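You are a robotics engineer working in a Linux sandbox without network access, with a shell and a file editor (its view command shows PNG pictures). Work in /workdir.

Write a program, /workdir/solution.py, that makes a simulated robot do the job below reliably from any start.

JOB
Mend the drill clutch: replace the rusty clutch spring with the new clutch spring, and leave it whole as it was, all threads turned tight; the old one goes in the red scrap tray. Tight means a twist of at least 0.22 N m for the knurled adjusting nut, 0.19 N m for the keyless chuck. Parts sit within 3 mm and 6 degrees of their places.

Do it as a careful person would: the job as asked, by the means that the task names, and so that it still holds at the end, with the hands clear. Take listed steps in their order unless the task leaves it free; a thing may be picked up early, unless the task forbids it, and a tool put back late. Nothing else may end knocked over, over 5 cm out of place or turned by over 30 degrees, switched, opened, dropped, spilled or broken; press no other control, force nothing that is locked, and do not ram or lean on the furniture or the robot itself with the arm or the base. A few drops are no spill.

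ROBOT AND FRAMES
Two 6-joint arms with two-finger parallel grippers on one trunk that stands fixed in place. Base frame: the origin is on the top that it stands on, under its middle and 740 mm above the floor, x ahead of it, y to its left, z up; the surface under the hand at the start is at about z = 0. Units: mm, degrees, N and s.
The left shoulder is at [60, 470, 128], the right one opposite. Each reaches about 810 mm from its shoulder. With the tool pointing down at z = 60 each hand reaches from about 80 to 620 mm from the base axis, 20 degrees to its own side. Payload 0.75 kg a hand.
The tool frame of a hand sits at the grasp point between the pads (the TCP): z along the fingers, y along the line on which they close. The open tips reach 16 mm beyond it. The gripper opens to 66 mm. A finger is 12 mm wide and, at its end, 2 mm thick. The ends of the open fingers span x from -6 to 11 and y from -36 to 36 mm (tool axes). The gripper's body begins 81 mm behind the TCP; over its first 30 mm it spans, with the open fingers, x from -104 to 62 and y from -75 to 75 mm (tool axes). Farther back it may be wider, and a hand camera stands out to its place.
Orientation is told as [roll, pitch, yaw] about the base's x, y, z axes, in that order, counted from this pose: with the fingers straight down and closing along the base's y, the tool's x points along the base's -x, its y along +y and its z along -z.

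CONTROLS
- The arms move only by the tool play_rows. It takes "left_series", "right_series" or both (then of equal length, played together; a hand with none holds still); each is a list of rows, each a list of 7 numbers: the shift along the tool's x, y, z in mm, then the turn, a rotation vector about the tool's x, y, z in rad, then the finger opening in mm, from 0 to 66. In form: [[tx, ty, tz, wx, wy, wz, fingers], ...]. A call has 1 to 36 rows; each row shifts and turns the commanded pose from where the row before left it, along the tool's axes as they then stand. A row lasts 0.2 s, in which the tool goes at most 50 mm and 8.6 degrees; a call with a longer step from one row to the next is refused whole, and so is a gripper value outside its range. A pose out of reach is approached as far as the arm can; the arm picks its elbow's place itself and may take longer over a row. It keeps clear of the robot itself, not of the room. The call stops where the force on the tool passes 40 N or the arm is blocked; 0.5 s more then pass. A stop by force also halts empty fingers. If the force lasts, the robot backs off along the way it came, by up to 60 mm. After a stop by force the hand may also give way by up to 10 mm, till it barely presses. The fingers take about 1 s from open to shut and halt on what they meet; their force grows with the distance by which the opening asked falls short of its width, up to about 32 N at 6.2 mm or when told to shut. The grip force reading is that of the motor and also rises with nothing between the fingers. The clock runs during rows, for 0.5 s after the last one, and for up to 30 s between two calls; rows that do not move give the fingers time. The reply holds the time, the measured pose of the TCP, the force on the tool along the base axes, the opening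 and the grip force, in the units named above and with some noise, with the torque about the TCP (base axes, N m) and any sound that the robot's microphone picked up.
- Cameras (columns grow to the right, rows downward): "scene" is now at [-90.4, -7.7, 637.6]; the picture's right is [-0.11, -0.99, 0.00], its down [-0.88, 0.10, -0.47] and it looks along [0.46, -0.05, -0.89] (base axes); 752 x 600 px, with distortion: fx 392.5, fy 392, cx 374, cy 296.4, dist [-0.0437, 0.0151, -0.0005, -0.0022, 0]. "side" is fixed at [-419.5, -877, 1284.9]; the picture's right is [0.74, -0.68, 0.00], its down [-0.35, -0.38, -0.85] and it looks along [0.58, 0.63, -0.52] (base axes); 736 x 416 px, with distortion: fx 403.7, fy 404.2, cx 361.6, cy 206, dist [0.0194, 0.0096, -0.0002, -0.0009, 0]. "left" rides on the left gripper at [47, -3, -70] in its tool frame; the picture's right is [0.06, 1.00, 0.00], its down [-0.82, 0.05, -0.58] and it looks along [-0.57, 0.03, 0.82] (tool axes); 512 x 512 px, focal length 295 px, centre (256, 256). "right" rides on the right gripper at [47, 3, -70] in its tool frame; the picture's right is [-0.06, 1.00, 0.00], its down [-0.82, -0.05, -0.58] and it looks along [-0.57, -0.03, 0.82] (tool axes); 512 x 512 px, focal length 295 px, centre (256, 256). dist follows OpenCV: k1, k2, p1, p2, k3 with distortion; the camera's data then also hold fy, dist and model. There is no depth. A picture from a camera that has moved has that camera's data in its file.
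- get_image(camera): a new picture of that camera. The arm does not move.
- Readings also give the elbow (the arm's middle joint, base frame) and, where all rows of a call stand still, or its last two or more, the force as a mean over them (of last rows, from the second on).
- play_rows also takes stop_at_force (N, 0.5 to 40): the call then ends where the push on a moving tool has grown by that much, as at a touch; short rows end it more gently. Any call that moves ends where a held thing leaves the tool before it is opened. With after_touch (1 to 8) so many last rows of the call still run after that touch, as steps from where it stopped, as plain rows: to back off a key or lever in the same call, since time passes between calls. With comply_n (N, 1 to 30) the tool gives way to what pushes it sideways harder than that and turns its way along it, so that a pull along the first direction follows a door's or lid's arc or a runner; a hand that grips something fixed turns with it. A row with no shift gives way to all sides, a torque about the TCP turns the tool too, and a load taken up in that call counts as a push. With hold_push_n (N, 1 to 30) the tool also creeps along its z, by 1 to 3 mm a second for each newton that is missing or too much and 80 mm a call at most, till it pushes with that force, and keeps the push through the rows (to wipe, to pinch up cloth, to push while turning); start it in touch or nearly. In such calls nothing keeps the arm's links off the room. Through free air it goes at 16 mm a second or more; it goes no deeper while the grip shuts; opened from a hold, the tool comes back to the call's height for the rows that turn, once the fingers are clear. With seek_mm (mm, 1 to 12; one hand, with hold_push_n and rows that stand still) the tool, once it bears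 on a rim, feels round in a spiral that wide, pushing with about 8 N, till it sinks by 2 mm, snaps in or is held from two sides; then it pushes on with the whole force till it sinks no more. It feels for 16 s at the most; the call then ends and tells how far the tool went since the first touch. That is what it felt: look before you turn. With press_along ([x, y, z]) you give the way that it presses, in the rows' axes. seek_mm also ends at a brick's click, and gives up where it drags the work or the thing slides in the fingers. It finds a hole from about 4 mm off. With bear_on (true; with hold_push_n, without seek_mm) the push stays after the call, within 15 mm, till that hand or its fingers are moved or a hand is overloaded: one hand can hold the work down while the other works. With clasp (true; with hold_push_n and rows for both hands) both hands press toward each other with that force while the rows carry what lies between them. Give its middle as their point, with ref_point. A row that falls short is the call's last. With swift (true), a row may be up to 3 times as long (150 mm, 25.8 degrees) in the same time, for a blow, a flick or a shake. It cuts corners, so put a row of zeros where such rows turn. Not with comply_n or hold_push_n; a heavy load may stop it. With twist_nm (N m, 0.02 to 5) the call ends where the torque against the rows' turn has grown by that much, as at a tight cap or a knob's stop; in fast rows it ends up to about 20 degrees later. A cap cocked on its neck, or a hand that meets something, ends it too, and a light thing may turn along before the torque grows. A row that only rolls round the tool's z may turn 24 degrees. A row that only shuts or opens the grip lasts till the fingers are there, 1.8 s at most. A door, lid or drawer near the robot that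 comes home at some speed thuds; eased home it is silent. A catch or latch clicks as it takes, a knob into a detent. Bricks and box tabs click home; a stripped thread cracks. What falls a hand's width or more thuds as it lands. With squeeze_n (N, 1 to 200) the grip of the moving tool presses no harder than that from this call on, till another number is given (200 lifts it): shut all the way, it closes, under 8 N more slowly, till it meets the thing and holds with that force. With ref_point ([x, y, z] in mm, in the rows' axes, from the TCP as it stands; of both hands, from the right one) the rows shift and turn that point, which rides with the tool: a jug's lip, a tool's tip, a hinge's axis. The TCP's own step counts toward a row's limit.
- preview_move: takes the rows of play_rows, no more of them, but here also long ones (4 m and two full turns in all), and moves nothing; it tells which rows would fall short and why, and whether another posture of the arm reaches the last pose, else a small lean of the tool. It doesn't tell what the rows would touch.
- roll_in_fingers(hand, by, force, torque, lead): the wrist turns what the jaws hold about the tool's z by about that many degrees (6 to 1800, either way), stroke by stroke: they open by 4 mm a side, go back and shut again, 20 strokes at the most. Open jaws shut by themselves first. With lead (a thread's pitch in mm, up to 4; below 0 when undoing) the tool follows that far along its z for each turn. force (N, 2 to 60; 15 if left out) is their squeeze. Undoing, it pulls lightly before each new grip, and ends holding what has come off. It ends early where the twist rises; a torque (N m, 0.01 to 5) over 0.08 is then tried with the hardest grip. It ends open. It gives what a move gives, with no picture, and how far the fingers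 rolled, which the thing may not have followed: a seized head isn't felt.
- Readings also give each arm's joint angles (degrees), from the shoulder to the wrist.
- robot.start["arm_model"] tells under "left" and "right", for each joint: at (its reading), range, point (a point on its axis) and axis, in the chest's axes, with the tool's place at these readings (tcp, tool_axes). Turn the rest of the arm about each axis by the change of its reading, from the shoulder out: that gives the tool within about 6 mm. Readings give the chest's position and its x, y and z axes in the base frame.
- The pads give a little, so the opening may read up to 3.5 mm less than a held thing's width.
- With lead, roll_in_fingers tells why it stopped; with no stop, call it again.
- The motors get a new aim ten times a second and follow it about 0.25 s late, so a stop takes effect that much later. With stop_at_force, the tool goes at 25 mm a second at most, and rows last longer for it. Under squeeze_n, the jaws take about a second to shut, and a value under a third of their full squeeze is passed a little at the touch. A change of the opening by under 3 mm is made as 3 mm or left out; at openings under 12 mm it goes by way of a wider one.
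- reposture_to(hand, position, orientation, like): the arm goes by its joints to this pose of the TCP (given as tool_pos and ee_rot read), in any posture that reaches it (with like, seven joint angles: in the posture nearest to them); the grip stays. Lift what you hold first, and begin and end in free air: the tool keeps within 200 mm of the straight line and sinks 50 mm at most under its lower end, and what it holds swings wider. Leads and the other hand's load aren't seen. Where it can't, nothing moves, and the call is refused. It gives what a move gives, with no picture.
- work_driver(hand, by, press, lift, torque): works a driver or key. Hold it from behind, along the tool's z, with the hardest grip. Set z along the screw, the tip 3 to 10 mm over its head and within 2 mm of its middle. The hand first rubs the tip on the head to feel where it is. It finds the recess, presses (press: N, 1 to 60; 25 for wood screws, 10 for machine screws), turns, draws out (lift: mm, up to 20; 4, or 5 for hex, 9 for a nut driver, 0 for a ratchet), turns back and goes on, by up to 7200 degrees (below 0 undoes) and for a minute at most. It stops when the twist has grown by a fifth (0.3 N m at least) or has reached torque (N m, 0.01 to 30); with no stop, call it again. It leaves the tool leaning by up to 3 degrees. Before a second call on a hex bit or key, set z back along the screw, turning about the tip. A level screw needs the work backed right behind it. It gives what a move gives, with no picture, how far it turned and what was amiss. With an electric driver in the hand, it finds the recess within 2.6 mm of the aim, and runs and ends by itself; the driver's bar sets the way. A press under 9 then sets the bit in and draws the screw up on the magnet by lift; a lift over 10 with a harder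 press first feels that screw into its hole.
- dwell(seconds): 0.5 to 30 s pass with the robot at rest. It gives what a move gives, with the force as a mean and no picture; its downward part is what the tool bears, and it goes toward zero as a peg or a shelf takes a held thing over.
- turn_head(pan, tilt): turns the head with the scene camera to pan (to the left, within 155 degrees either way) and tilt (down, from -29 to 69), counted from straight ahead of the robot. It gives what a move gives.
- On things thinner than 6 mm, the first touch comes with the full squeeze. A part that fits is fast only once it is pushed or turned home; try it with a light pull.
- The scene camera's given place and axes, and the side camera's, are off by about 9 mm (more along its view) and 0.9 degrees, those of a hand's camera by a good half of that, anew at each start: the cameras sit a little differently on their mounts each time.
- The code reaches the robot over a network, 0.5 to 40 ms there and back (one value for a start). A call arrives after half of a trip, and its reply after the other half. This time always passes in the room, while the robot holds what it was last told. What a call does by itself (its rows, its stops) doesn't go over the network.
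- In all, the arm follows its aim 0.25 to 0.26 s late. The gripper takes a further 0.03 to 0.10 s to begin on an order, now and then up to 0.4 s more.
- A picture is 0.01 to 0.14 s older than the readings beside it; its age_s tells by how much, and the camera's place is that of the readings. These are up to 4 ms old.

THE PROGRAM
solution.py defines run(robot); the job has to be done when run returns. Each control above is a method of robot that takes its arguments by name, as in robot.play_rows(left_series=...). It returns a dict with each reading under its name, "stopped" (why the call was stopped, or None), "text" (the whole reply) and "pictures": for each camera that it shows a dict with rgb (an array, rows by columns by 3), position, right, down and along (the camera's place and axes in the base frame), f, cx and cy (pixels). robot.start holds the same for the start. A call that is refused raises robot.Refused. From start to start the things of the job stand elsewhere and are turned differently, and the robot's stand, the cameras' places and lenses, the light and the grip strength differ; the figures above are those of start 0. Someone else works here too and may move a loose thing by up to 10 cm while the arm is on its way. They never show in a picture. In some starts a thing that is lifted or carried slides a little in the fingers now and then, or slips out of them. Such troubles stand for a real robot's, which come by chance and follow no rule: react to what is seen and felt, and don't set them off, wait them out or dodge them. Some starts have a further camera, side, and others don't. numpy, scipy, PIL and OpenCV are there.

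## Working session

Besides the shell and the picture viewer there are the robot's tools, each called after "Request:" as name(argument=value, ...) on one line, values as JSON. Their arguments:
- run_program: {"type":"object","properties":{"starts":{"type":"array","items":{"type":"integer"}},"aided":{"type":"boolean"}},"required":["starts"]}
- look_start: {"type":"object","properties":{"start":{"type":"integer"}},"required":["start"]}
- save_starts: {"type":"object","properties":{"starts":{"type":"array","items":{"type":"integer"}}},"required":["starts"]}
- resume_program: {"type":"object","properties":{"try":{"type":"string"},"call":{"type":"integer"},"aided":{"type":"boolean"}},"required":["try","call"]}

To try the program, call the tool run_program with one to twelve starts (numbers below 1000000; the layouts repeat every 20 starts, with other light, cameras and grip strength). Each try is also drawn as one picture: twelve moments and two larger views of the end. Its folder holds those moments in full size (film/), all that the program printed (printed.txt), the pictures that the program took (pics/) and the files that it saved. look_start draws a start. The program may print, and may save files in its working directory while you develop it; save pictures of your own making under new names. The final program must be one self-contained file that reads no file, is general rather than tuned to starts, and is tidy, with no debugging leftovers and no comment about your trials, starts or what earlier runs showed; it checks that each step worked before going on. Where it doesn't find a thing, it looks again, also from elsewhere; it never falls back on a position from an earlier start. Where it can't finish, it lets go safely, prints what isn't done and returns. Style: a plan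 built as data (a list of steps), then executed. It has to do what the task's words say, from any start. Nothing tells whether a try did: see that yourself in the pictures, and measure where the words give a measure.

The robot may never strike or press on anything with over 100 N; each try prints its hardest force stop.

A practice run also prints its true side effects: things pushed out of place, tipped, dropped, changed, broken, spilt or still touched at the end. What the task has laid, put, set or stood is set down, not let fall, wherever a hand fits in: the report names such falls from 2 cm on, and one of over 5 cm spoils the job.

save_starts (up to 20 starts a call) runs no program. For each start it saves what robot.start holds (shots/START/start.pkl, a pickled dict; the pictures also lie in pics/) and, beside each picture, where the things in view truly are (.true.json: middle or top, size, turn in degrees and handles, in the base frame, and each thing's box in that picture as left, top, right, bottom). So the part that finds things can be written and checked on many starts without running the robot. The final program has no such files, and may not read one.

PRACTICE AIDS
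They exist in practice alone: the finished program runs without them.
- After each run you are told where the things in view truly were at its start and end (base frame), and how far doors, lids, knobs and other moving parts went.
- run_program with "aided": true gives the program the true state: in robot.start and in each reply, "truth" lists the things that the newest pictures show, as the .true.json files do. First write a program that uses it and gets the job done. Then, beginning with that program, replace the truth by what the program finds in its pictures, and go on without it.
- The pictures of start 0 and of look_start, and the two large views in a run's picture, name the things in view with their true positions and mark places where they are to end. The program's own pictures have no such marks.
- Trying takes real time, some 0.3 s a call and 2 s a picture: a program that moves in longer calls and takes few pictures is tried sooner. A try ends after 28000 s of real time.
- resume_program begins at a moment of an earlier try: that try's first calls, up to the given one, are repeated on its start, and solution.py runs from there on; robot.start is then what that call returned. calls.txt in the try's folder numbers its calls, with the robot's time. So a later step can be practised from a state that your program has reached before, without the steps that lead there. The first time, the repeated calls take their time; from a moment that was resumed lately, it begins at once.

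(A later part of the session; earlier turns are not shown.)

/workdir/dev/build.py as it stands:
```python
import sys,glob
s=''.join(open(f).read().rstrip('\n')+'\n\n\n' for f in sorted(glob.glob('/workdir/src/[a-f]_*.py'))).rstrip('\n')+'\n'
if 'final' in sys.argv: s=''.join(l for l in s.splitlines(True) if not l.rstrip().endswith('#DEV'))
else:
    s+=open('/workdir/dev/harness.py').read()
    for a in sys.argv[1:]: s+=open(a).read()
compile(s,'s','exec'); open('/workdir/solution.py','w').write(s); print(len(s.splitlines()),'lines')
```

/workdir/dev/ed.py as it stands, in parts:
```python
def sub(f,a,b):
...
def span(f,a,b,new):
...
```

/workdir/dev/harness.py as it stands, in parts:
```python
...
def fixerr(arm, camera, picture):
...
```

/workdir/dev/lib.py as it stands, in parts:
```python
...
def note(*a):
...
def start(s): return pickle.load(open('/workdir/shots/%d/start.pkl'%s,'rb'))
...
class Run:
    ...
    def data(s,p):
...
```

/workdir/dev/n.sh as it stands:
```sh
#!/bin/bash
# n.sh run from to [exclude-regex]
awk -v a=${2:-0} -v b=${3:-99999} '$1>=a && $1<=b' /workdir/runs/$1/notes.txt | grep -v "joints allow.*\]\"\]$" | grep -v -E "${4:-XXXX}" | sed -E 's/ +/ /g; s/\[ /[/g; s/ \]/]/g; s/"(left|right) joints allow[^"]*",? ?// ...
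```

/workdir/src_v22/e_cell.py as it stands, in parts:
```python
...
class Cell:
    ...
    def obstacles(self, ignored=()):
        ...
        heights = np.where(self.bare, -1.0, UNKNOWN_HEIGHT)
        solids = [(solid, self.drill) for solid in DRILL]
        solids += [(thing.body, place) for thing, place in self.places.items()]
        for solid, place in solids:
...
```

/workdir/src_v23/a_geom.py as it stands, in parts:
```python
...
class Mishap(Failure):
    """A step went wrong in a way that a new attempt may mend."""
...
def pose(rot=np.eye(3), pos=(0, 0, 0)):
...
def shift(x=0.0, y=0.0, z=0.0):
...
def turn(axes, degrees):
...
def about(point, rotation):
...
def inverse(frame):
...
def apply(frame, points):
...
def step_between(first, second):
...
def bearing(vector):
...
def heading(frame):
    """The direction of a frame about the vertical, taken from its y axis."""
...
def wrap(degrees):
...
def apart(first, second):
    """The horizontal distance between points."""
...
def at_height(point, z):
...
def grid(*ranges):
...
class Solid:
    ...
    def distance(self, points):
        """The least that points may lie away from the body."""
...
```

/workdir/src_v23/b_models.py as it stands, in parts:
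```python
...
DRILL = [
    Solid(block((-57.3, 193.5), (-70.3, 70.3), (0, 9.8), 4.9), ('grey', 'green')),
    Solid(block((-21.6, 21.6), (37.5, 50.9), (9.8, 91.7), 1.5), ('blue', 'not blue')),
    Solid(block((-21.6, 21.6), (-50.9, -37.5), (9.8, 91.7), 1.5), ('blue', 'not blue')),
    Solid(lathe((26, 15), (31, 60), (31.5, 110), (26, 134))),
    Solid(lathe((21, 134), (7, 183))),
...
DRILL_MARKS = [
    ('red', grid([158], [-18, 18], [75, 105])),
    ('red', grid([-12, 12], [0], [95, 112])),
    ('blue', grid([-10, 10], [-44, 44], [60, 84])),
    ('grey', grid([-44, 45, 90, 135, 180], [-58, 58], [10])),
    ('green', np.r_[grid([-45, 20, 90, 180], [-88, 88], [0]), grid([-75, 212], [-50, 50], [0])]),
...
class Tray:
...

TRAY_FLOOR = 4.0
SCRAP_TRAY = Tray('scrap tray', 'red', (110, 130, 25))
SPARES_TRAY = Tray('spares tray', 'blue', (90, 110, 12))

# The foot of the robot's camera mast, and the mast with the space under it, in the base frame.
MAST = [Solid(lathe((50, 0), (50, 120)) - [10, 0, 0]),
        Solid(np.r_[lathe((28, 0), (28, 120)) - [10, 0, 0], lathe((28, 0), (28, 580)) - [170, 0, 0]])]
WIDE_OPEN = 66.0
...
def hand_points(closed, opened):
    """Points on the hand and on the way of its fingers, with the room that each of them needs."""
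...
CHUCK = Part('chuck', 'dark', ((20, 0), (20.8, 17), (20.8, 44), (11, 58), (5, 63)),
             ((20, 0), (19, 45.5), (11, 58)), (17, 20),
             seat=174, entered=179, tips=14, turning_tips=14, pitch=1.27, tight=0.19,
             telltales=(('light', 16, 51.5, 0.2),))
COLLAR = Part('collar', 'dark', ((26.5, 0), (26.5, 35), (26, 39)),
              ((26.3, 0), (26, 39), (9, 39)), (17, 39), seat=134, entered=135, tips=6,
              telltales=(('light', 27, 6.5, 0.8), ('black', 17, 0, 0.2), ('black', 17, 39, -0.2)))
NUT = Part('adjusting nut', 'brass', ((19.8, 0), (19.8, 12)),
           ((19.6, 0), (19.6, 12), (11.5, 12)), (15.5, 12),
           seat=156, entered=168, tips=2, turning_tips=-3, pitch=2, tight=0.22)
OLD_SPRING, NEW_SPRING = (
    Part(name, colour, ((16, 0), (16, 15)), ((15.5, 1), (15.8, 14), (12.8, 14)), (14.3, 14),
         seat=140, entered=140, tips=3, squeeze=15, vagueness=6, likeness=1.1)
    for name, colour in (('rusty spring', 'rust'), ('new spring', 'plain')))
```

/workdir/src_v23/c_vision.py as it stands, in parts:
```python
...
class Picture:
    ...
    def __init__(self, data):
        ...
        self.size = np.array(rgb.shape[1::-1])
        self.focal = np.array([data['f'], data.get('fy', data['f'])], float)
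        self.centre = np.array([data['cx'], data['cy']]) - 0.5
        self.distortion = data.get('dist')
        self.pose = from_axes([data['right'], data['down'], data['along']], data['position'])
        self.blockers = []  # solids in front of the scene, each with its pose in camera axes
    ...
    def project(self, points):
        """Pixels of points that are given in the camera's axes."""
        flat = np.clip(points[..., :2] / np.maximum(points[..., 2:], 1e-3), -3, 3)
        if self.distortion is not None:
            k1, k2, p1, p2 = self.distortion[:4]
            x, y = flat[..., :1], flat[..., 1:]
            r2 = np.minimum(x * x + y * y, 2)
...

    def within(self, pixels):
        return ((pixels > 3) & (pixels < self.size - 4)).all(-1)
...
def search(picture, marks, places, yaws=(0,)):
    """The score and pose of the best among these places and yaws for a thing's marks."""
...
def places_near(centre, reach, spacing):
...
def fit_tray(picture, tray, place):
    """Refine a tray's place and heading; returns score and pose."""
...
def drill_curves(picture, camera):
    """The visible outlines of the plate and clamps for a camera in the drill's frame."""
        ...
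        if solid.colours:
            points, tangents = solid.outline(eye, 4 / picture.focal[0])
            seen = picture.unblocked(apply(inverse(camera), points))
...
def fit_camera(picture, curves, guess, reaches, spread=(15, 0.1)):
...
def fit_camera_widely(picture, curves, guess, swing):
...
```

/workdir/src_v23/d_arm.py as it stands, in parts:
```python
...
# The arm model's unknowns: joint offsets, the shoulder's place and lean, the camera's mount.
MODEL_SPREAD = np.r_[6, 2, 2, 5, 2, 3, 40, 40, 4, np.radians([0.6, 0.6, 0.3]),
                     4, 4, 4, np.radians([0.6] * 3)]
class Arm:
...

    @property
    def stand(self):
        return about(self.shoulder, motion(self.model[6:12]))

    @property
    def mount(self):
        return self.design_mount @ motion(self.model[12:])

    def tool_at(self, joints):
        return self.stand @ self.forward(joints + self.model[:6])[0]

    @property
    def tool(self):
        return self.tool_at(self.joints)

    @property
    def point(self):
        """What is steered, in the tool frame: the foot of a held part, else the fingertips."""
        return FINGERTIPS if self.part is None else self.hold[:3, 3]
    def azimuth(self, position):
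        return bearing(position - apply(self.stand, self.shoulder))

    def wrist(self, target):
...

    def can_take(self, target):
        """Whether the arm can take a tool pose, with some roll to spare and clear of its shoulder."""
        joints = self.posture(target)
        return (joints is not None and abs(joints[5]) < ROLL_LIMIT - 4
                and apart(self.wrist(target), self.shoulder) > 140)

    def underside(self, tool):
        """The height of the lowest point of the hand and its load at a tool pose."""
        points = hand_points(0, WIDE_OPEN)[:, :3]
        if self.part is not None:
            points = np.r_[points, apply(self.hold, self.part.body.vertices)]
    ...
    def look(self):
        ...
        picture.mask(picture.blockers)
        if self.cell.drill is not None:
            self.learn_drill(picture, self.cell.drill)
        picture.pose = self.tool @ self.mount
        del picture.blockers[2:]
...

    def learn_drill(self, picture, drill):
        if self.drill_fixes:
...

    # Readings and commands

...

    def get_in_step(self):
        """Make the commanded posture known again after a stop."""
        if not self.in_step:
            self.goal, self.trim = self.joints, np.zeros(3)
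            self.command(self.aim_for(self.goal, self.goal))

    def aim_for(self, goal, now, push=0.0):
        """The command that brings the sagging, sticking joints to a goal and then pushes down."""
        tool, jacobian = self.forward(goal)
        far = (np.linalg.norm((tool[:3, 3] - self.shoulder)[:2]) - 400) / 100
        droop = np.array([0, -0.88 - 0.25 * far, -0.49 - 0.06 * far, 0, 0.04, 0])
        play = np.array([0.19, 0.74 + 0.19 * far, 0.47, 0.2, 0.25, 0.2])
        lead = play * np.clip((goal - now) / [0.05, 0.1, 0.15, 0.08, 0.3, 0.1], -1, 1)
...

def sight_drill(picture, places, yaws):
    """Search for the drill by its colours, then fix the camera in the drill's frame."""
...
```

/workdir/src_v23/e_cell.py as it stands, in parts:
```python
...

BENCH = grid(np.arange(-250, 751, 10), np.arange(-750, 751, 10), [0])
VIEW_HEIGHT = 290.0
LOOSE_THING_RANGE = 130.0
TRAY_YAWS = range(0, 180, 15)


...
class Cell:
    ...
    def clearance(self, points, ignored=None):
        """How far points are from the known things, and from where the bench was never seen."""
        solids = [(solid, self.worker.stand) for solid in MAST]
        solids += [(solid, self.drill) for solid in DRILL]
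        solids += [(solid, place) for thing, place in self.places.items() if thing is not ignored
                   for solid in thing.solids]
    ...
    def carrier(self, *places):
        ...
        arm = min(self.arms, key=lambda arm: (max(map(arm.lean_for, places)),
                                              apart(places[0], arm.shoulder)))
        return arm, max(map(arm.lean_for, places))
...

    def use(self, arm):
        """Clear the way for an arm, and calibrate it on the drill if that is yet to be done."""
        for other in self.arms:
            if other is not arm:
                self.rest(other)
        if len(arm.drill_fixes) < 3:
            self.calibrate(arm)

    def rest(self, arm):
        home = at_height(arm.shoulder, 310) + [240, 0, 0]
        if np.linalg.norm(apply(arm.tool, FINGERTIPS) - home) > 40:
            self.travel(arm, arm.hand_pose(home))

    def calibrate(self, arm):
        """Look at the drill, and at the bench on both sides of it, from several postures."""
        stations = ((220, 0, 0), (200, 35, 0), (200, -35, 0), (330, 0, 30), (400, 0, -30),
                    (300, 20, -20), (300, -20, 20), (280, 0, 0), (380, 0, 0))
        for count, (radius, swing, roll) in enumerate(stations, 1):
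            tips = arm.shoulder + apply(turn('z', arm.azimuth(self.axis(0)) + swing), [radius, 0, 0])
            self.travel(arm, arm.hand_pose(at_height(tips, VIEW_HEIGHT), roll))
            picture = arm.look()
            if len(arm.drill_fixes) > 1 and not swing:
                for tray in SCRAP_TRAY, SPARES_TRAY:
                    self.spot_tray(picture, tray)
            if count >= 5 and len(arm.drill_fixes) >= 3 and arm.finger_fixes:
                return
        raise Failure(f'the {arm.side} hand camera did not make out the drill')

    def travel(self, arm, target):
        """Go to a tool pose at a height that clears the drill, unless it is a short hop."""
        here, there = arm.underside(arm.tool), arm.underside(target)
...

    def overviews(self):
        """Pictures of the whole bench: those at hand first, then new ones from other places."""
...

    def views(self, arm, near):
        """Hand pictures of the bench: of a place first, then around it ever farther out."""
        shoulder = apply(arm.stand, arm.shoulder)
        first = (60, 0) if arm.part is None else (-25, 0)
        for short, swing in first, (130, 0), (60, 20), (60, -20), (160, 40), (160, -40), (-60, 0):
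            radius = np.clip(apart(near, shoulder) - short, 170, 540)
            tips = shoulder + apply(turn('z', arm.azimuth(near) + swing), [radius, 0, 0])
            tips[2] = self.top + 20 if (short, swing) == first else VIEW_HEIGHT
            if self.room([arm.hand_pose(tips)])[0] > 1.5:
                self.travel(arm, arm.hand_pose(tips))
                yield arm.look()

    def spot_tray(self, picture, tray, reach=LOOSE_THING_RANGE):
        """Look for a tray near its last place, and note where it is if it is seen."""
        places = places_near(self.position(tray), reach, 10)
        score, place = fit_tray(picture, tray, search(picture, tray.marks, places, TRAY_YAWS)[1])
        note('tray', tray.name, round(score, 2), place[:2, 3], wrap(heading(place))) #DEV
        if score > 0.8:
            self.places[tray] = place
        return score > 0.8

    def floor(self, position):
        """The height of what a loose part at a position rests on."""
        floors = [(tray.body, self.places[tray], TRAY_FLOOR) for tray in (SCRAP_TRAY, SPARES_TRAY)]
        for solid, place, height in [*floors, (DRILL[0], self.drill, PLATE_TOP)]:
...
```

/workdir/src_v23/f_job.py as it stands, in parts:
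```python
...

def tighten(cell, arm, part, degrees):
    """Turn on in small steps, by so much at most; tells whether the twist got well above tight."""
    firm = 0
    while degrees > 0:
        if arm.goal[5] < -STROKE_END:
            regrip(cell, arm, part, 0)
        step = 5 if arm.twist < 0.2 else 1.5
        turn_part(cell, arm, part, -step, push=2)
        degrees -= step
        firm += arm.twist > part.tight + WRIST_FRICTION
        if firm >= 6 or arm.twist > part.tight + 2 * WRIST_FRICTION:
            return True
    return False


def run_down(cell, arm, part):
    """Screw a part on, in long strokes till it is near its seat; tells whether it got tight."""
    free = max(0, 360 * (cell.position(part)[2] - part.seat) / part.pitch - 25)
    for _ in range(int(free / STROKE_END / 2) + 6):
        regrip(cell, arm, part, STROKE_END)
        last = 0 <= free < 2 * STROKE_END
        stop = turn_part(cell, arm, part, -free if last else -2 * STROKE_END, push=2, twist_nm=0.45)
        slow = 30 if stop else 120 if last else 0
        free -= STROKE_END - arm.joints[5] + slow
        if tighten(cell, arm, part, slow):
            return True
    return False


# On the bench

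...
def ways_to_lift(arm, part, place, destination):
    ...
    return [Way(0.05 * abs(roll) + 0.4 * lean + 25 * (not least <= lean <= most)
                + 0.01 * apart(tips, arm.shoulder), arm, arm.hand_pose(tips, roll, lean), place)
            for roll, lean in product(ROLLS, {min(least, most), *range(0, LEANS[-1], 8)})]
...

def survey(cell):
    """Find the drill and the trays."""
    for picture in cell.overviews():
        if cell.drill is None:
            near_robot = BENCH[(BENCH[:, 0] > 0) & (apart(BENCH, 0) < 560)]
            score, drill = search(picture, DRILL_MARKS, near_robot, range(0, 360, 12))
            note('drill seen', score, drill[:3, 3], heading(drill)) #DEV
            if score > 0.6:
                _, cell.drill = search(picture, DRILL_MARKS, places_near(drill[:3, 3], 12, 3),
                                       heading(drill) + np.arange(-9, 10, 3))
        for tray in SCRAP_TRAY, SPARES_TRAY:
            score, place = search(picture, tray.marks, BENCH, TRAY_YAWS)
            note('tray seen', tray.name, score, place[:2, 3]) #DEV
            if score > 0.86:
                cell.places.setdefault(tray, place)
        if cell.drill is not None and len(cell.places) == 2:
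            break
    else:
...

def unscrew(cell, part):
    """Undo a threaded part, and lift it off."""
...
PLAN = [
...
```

```bash
cd /workdir/dev; python3 - <<'E'
from lib import *
print({(k, start(s)['pictures'][k].get('dist') is not None) for s in range(100) for k in('left','right')})
print(sorted({tuple(np.round(start(s)['left_tool_pos'],-2)) for s in range(100)}), {tuple(np.round(start(s)['chest position'],-1)) for s in range(100)})
print({tuple(np.round(np.array(start(s)['arm_model']['left']['point'][1]),-1)) for s in range(100)})
E
cat > x5.py <<'E'

import re
def run(robot):
    cell = Cell(robot); arm = cell.arms[0]
    for z in 10, 200, 290:
      for roll in -90, 0, 90:
        out = []
        for ang in 20, 45, 70, 90, 110, 130:
            d = np.array([np.cos(np.radians(ang)), np.sin(np.radians(ang)), 0])
            first = arm.hand_pose(at_height(260 * d, z), roll); last = arm.hand_pose(at_height(40 * d, z), roll)
            mid = arm.hand_pose(np.array([200, 250, 280.]), roll)
            poses = [arm.forward(arm.joints)[0], mid, first] + [arm.hand_pose(at_height(r * d, z), roll) for r in range(250, 30, -10)]
            rows = [[*map(float, step_between(a, b)), 66] for a, b in zip(poses, poses[1:])]
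            try: t = robot.preview_move(left_series=rows)['text']
            except robot.Refused as e: t = 'REF ' + str(e)
            m = re.search(r'row (\d+)', t)
            out.append((260 - 10 * (int(m.group(1)) - 2), 'B' if 'body' in t else 'x') if m else t[:40])
        print(z, roll, out)
    print(t[:400])
E
cd ..; python3 dev/build.py dev/x5.py
```

```text
{('left', False), ('right', False)}
[(np.float64(200.0), np.float64(300.0), np.float64(400.0)), (np.float64(300.0), np.float64(200.0), np.float64(400.0)), (np.float64(300.0), np.float64(300.0), np.float64(400.0)), (np.float64(300.0), np.float64(500.0), np.float64(300.0))] {(np.float64(0.0), np.float64(0.0), np.float64(130.0))}
{(np.float64(60.0), np.float64(470.0), np.float64(0.0))}
1836 lines
```

Request:
run_program(starts=[5,6], aided=true)

```text
start 5: the program ran to its end; ended at 2 s after 54 calls; force stops 0; side effects: none; picture: runs/039_start5/film.png
truly, at the start (base frame, mm): clutch spring middle [246.0, 335.0, 12.0], turned -105.0 degrees; clutch collar middle [180.0, 100.0, 154.0], turned -90.0 degrees; keyless chuck middle [180.0, 100.0, 206.0], turned -90.0 degrees; red scrap tray top [190.0, -100.0, 4.0], turned -90.0 degrees; leaflet middle [458.0, 399.0, 133.0], turned -95.0 degrees; spares tray middle [246.0, 335.0, 6.0], turned -105.0 degrees
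truly, at the end (base frame, mm): clutch spring middle [246.0, 335.0, 12.0], turned -105.0 degrees; clutch collar middle [180.0, 100.0, 154.0], turned -90.0 degrees; keyless chuck middle [180.0, 100.0, 206.0], turned -90.0 degrees; red scrap tray top [190.0, -100.0, 4.0], turned -90.0 degrees; leaflet middle [458.0, 399.0, 133.0], turned -95.0 degrees; spares tray middle [246.0, 335.0, 6.0], turned -105.0 degrees
10 -90 [(110, 'B'), (90, 'B'), (100, 'B'), (100, 'B'), (90, 'B'), (80, 'B')]
10 0 [(100, 'B'), (90, 'B'), (100, 'B'), (130, 'B'), (110, 'B'), (100, 'B')]
10 90 [(70, 'B'), (80, 'B'), (100, 'B'), (100, 'B'), (100, 'B'), (80, 'B')]
200 -90 [(50, 'B'), (40, 'B'), 'every row is in reach', 'every row is in reach', (90, 'B'), (110, 'B')]
200 0 ['every row is in reach', 'every row is in reach', (40, 'B'), 'every row is in reach', (130, 'B'), (130, 'B')]
200 90 ['every row is in reach', 'every row is in reach', 'every row is in reach', 'every row is in reach', (90, 'B'), (120, 'B')]
290 -90 ['every row is in reach', 'every row is in reach', 'every row is in reach', 'every row is in reach', 'every row is in reach', (120, 'B')]
290 0 ['every row is in reach', 'every row is in reach', 'every row is in reach', 'every row is in reach', (120, 'B'), (150, 'B')]
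290 90 ['every row is in reach', 'every row is in reach', 'every row is in reach', 'every row is in reach', 'every row is in reach', (120, 'B')]
left hand would fall short: row 16, 17, 18, 19, 20, 21, 22, 23, 24 (row 16: the arm would meet the robot's body; short by 4.0 mm and 0.0 degrees; another posture of the arm reaches the last pose)

start 6: the program ran to its end; ended at 2 s after 54 calls; force stops 0; side effects: none; picture: runs/039_start6/film.png
truly, at the start (base frame, mm): clutch spring middle [128.0, 177.0, 12.0], turned -117.0 degrees; clutch collar middle [130.0, -50.0, 154.0], turned -90.0 degrees; keyless chuck middle [130.0, -50.0, 206.0], turned -90.0 degrees; red scrap tray top [140.0, -250.0, 4.0], turned -90.0 degrees; leaflet middle [408.0, 240.0, 133.0], turned -106.0 degrees; scrap tray middle [140.0, -250.0, 13.0], turned -90.0 degrees
truly, at the end (base frame, mm): clutch spring middle [128.0, 177.0, 12.0], turned -117.0 degrees; clutch collar middle [130.0, -50.0, 154.0], turned -90.0 degrees; keyless chuck middle [130.0, -50.0, 206.0], turned -90.0 degrees; red scrap tray top [140.0, -250.0, 4.0], turned -90.0 degrees; leaflet middle [408.0, 240.0, 133.0], turned -106.0 degrees; scrap tray middle [140.0, -250.0, 13.0], turned -90.0 degrees
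10 -90 [(110, 'B'), (90, 'B'), (100, 'B'), (100, 'B'), (90, 'B'), (80, 'B')]
10 0 [(100, 'B'), (90, 'B'), (100, 'B'), (130, 'B'), (100, 'B'), (100, 'B')]
10 90 [(70, 'B'), (80, 'B'), (100, 'B'), (100, 'B'), (100, 'B'), (80, 'B')]
200 -90 [(50, 'B'), (40, 'B'), 'every row is in reach', (50, 'B'), (90, 'B'), (110, 'B')]
200 0 ['every row is in reach', 'every row is in reach', (40, 'B'), 'every row is in reach', (130, 'B'), (130, 'B')]
200 90 ['every row is in reach', 'every row is in reach', 'every row is in reach', 'every row is in reach', (90, 'B'), (120, 'B')]
290 -90 ['every row is in reach', 'every row is in reach', 'every row is in reach', 'every row is in reach', 'every row is in reach', (120, 'B')]
290 0 ['every row is in reach', 'every row is in reach', 'every row is in reach', 'every row is in reach', (120, 'B'), (150, 'B')]
290 90 ['every row is in reach', 'every row is in reach', 'every row is in reach', 'every row is in reach', 'every row is in reach', (120, 'B')]
left hand would fall short: row 16, 17, 18, 19, 20, 21, 22, 23, 24 (row 16: the arm would meet the robot's body; short by 5.0 mm and 1.0 degrees; another posture of the arm reaches the last pose)
```

```bash
cd /workdir; W=150 dev/n.sh 034_start23 470 543 "fingers|settle|TEXT|drill" | sed -E 's/\[-?[0-9. -]+\] \[[-0-9. ]+\] w/w/' | cut -c1-110
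```

```text
 473.2 c288 p55 roll left 160.00 159.40 w 59.40 T -0.03
 479.3 c291 p55 TRUTH knurled adjusting nut [180.0, -50.0, 163.0] [157.0, 169.0] tilt 0 yaw 15.00
 479.3 c291 p55 roll left -57.46 -57.00 w 38.60 T 0.03
 480.2 c292 p55 roll left -62.46 -62.00 w 38.60 T 0.07
 481.1 c293 p55 roll left -67.46 -67.20 w 38.60 T 0.07
 482.1 c294 p55 TRUTH knurled adjusting nut [180.0, -50.0, 162.0] [156.0, 168.0] tilt 0 yaw 0.00
 482.1 c294 p55 roll left -72.46 -72.10 w 38.60 T 0.04
 483.2 c295 p55 roll left -77.46 -77.10 w 38.60 T 0.04
 484.1 c296 p55 roll left -82.46 -82.00 w 38.60 T 0.03
 485.1 c297 p55 roll left -87.46 -87.10 w 38.60 T 0.05
 486.0 c298 p55 roll left -92.46 -92.00 w 38.60 T 0.09
 487.0 c299 p55 roll left -97.46 -97.00 w 38.60 T 0.05
 487.9 c300 p55 roll left -102.46 -101.80 w 38.60 T 0.04
 488.8 c301 p55 roll left -107.46 -107.00 w 38.60 T 0.04
 489.8 c302 p55 roll left -112.46 -111.90 w 38.30 T 0.07
 490.7 c303 p55 roll left -117.46 -116.90 w 38.30 T 0.05
 491.6 c304 p55 roll left -122.46 -122.00 w 38.30 T 0.09
 492.6 c305 p55 roll left -127.46 -126.90 w 38.30 T 0.08
 493.5 c306 p55 roll left -132.46 -132.00 w 38.30 T 0.07
 494.4 c307 p55 roll left -137.46 -136.80 w 38.30 T 0.09
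 495.3 c308 p55 roll left -142.46 -141.90 w 38.30 T 0.06
 496.3 c309 p55 roll left -147.46 -146.80 w 38.60 T 0.05
 497.2 c310 p55 roll left -152.46 -151.90 w 38.30 T 0.04
 498.1 c311 p55 roll left -157.46 -156.70 w 38.30 T 0.07
 499.1 c312 p55 roll left -162.46 -161.30 w 38.30 T 0.12
 502.4 c314 p55 roll left 0 -0.20 w 59.40 T -0.02
 505.4 c317 p55 roll left -5.10 -3.70 w 38.60 T 0.21
 506.3 c318 p55 roll left -6.60 -4.90 w 38.60 T 0.23
 507.2 c319 p55 roll left -8.10 -6.40 w 38.60 T 0.24
 508.3 c320 p55 roll left -9.60 -7.70 w 38.30 T 0.29
 509.3 c321 p55 roll left -11.10 -8.60 w 38.30 T 0.37
 510.2 c322 p55 roll left -12.60 -10.00 w 38.60 T 0.37
 511.2 c323 p55 roll left -14.10 -11.20 w 38.60 T 0.44
 512.1 c324 p55 roll left -15.60 -12.70 w 38.60 T 0.46
 515.8 c326 p55 roll left 160.00 159.40 w 59.40 T 0.00
 520.1 c329 p55 roll left -160.13 62.40 w 30.00 T 0.10 stopped in row 8 (left hand): the force on the tool pas
 528.5 c334 p55 move left 13 [167.6 2.7 200.3] miss [-1.3 1.3 3.3] [-0.1 0.1 0.6 -0.2 -0.8 -0.1]
 531.0 c337 p56 move left 5 [168.4 0. 151.2] miss [-0.5 -1.3 -1.8] [0.1 -0.6 0.7 -0.2 -0.3 -0.1]
 531.0 c338 p57 match adjusting nut 0.58 [168.3 2.1 156.] [168.6 1.5 155.2]
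 535.1 c341 p57 roll left 160.00 159.50 w 59.90 T -0.03
 538.4 c344 p57 roll left 159.85 160.00 w 38.90 T -0.02
 539.4 c345 p57 roll left 154.85 158.30 w 38.90 T 0.49
 542.6 c347 p57 roll left 0 0.30 w 59.90 T -0.02
 542.6 c348 p58 match adjusting nut 0.59 [168.3 2.1 156.] [168.6 1.9 155.8]
 542.6 c348 p58 ===== put the collar on
```

```bash
cd /workdir/dev; cat ed.py; cat > e40.py <<'E'
from ed import *
# hand cameras only
sub(C,"""        self.focal = np.array([data['f'], data.get('fy', data['f'])], float)
""","""        self.focal = float(data['f'])
""")
sub(C,"""        self.distortion = data.get('dist')
""","")
span(C,"        flat = np.clip(points[..., :2]","    def within(","""        flat = np.clip(points[..., :2] / np.maximum(points[..., 2:], 1e-3), -3, 3)
        return self.centre + self.focal * flat

""")
s=open(C).read().replace('picture.focal[0]','picture.focal'); open(C,'w').write(s)
sub(D,"MODEL_SPREAD = np.r_[6, 2, 2, 5, 2, 3, 40, 40, 4,","MODEL_SPREAD = np.r_[7, 2, 2, 5, 2, 3, 70, 70, 4,")
sub(D,"""    def tool_at(self, joints):
        return self.stand @ self.forward(joints + self.model[:6])[0]

    @property
    def tool(self):
        return self.tool_at(self.joints)
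""","""    @property
    def tool(self):
        return self.stand @ self.forward(self.joints + self.model[:6])[0]

    @property
    def base(self):
        \"\"\"The base frame as the readings of this arm have it.\"\"\"
        return self.stand @ about(self.shoulder, turn('z', self.model[0]))

    @property
    def foot(self):
        \"\"\"Where the arm stands on the bench.\"\"\"
        return at_height(apply(self.stand, self.shoulder), 0)

    @property
    def calibrated(self):
        return len(self.drill_fixes) >= 3 and len(self.finger_fixes) > 0
""")
sub(D,"        return bearing(position - apply(self.stand, self.shoulder))\n","""        return bearing(position - self.foot)

    def station(self, azimuth, radius, z):
        return self.foot + apply(turn('z', azimuth), [radius, 0, z])
""")
span(D,"    def can_take(","    def underside(",'''    def can_take(self, target):
        """Whether the arm can take a tool pose, with roll to spare and clear of the robot."""
        joints = self.posture(target)
        if joints is None or abs(joints[5]) > ROLL_LIMIT - 4:
            return False
        hand = apply(self.forward(joints)[0], hand_points(0, WIDE_OPEN)[:, :3])
        return (apart(self.wrist(target), self.shoulder) > 140
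                and min(solid.distance(hand).min() for solid in MAST) > 20)

''')
sub(D,"""        if self.cell.drill is not None:
            self.learn_drill(picture, self.cell.drill)
""","""        self.learn_drill(picture)
""")
span(D,"    def learn_drill(","    # Readings and commands",'''    def learn_drill(self, picture):
        def curves(camera):
            return drill_curves(picture, camera)

        cell = self.cell
        if self.drill_fixes:
            fix = fit_camera(picture, curves, inverse(cell.drill) @ picture.pose,
                             (16, 10, 6, 4, 3) if len(self.drill_fixes) < 4 else (7, 4, 3))
        else:
            _, rough = search(picture, DRILL_MARKS, BENCH[::2], range(0, 360, 12))
            _, rough = search(picture, DRILL_MARKS, places_near(rough[:3, 3], 24, 6),
                              heading(rough) + np.arange(-12, 13, 4))
            note('rough', _, rough[:3, 3], heading(rough)) #DEV
            fix = fit_camera_widely(picture, curves, inverse(rough) @ picture.pose, 0.03)
        note('drill', fix.support, fix.expected, lambda: None if cell.drill is None else fixerr(self, cell.drill @ fix.camera, picture)) #DEV
        if fix.support > 0.55 * fix.expected + (10 if self.calibrated else 20):
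            if cell.drill is None:
                level = turn('z', heading(picture.pose @ inverse(fix.camera)))
                origin = picture.pose[:3, 3] - apply(level, fix.camera[:3, 3])
                cell.drill = shift(*origin[:2]) @ level
            fix.camera = cell.drill @ fix.camera
            self.drill_fixes.append((self.joints, fix))
            self.calibrate()

''')
s=open(D).read(); s=s[:s.index('def sight_drill')].rstrip()+'\n'; open(D,'w').write(s)
span(D,"    def get_in_step(","    def aim_for(",'''    def get_in_step(self):
        """Make the commanded posture known again after a stop, backing off from the mast if need be."""
        if not self.in_step:
            self.goal, self.trim = self.joints, np.zeros(3)
            try:
                self.command(self.aim_for(self.goal, self.goal))
            except Mishap:
                back = apply(turn('z', self.azimuth(self.tool[:3, 3])), [-15, 0, 0])
                self.send([[*back @ self.tool[:3, :3], 0, 0, 0, self.opening]] * 2)
                raise

''')
sub(E,"BENCH = grid(np.arange(-250, 751, 10), np.arange(-750, 751, 10), [0])\n","")
sub(B,"TRAY_FLOOR = 4.0\n","BENCH = grid(np.arange(-250, 751, 10), np.arange(-750, 751, 10), [0])\nTRAY_FLOOR = 4.0\n")
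sub(E,"""        solids = [(solid, self.worker.stand) for solid in MAST]
        solids += [(solid, self.drill) for solid in DRILL]
""","""        solids = [(solid, self.drill) for solid in DRILL]
""")
span(E,"    def use(","    def travel(",'''    def use(self, arm):
        """Clear the way for an arm, and calibrate it if that is yet to be done."""
        for other in self.arms:
            if other is not arm:
                self.rest(other)
        if not arm.calibrated:
            self.explore(arm)
        if not arm.calibrated:
            raise Mishap(f'the {arm.side} hand camera did not make out the drill')

    def rest(self, arm):
        home = arm.station(0, 240, 310)
        if np.linalg.norm(apply(arm.tool, FINGERTIPS) - home) > 40:
            self.travel(arm, arm.hand_pose(home))

    def explore(self, arm):
        """Look over the bench and at the drill from several postures, and from more if need be."""
        outward = np.sign(arm.shoulder[1])
        for count, (radius, swing, roll) in enumerate(STATIONS, 1):
            toward = arm.azimuth(WORK_AREA if self.drill is None else self.axis(0))
            tips = arm.station(toward + outward * swing, radius, VIEW_HEIGHT)
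            self.travel(arm, arm.hand_pose(tips, roll))
            picture = arm.look()
            if arm.drill_fixes:
                for tray in TRAYS:
                    self.spot_tray(picture, tray)
            if count >= 6 and arm.calibrated and any(tray in self.places for tray in TRAYS):
                break

''')
sub(E,"TRAY_YAWS = range(0, 180, 15)\n","""WORK_AREA = np.array([250.0, 0.0, 0.0])

# Where an arm looks from at first: distance, swing away from the drill, and roll of the hand.
STATIONS = ((220, 0, 0), (200, -25, 0), (330, 0, 30), (400, 0, -30), (200, 35, 0), (200, 70, 0),
            (300, 20, -20), (300, -20, 20), (280, 0, 0), (380, 0, 0), (200, 105, 0), (300, 50, 0))
""")
sub(B,"SPARES_TRAY = Tray('spares tray', 'blue', (90, 110, 12))\n","SPARES_TRAY = Tray('spares tray', 'blue', (90, 110, 12))\nTRAYS = SCRAP_TRAY, SPARES_TRAY\n")
span(E,"    def overviews(","    def floor(",'''    def views(self, arm, near):
        """Hand pictures of the bench: of a place first, then around it ever farther out."""
        first = (60, 0) if arm.part is None else (-25, 0)
        for short, swing in first, (130, 0), (60, 20), (60, -20), (160, 40), (160, -40), (-60, 0):
            radius = np.clip(apart(near, arm.foot) - short, 170, 540)
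            height = self.top + 20 if (short, swing) == first else VIEW_HEIGHT
            tool = arm.hand_pose(arm.station(arm.azimuth(near) + swing, radius, height))
            if self.room([tool])[0] > 1.5 and (arm.can_take(tool) or not arm.reaches(tool)):
                self.travel(arm, tool)
                yield arm.look()

    def spot_tray(self, picture, tray, reach=LOOSE_THING_RANGE):
        """Look for a tray, near its last place if it has one, and note where it is if it is seen."""
        places = places_near(self.position(tray), reach, 10) if tray in self.places else BENCH[::2]
        _, rough = search(picture, tray.marks, places, range(0, 180, 15))
        score, place = fit_tray(picture, tray, rough)
        note('tray', tray.name, round(score, 2), place[:2, 3], wrap(heading(place))) #DEV
        if score > 0.8:
            self.places[tray] = place
        return score > 0.8

''')
s=open(E).read().replace("for tray in (SCRAP_TRAY, SPARES_TRAY)]","for tray in TRAYS]").replace("for tray in SCRAP_TRAY, SPARES_TRAY:","for tray in TRAYS:").replace("apart(places[0], arm.shoulder)","apart(places[0], arm.foot)"); open(E,'w').write(s)
s=open(F).read().replace("apart(tips, arm.shoulder)","apart(tips, arm.foot)"); open(F,'w').write(s)
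span(F,"def survey(","def unscrew(",'''def survey(cell):
    """Find the drill and the trays, and note where the parts are to be expected."""
    for arm in cell.arms:
        for other in cell.arms:
            if other is not arm:
                cell.rest(other)
        cell.explore(arm)
    able = [arm for arm in cell.arms if arm.calibrated]
    if not able or any(tray not in cell.places for tray in TRAYS):
        raise Mishap('the drill and both trays were not found')
    cell.worker = min(able, key=lambda arm: apart(arm.foot, cell.axis(0)))
    for part in OLD_SPRING, NUT, COLLAR, CHUCK:
        cell.places[part] = cell.drill @ shift(z=part.seat)
    cell.places[NEW_SPRING] = shift(*at_height(cell.position(SPARES_TRAY), TRAY_FLOOR))


''')
span(F,"def tighten(","# On the bench",'''def tighten(cell, arm, part, degrees):
    """Turn on in small steps, by about so much; tells whether the twist got well above tight."""
    firm = 0
    while degrees > 0 or (arm.twist > 0.2 and degrees > -60):
        if arm.goal[5] < -STROKE_END:
            regrip(cell, arm, part, 0)
        step = 5 if arm.twist < 0.2 else 1.5
        turn_part(cell, arm, part, -step, push=2)
        degrees -= step
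        firm += arm.twist > part.tight + WRIST_FRICTION
        if firm >= 6 or arm.twist > part.tight + 2 * WRIST_FRICTION:
            return True
    return False


def run_down(cell, arm, part):
    """Screw a part on, in long strokes till it is near its seat; tells whether it got tight."""
    for _ in range(20):
        regrip(cell, arm, part, STROKE_END)
        free = 360 * (cell.position(part)[2] - part.seat) / part.pitch - 25
        stop = turn_part(cell, arm, part, -np.clip(free, 0, 2 * STROKE_END), push=2, twist_nm=0.45)
        if free < 2 * STROKE_END:
            return tighten(cell, arm, part, 480)
        if stop and tighten(cell, arm, part, 30):
            return True
    return False


''')
E
python3 e40.py; cat > x6.py <<'E'

del PLAN[1:]
_sv = survey
def sv(cell):
    _sv(cell)
    pickle.dump(dict(drill=cell.drill, bare=cell.bare, places={t.name: v for t, v in cell.places.items()}, models=[a.model for a in cell.arms], worker=cell.worker.side), open('cell.pkl', 'wb'))
    print([len(a.drill_fixes) for a in cell.arms], cell.axis(0)[:2], '%.1f' % heading(cell.drill), [apply(inverse(cell.drill), cell.position(t))[:2] for t in TRAYS], [a.model[[0, 5, 6, 7]] for a in cell.arms])
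PLAN[0] = PLAN[0][0], sv
E
cd ..; python3 dev/build.py dev/x6.py
```

```text
def sub(f,a,b):
    f='/workdir/src/'+f; s=open(f).read(); assert s.count(a)==1,(f,a,s.count(a)); open(f,'w').write(s.replace(a,b))
def span(f,a,b,new):
    f='/workdir/src/'+f; s=open(f).read(); assert s.count(a)==1,(f,a,s.count(a)); i=s.index(a); j=s.index(b,i+1) if b else len(s); open(f,'w').write(s[:i]+new+s[j:])
A,B,C,D,E,F='a_geom.py b_models.py c_vision.py d_arm.py e_cell.py f_job.py'.split()
1818 linesTraceback (most recent call last):
  File "/workdir/dev/e40.py", line 12, in <module>
    s=open(C).read().replace('picture.focal[0]','picture.focal'); open(C,'w').write(s)
      ~~~~^^^
FileNotFoundError: [Errno 2] No such file or directory: 'c_vision.py'
```

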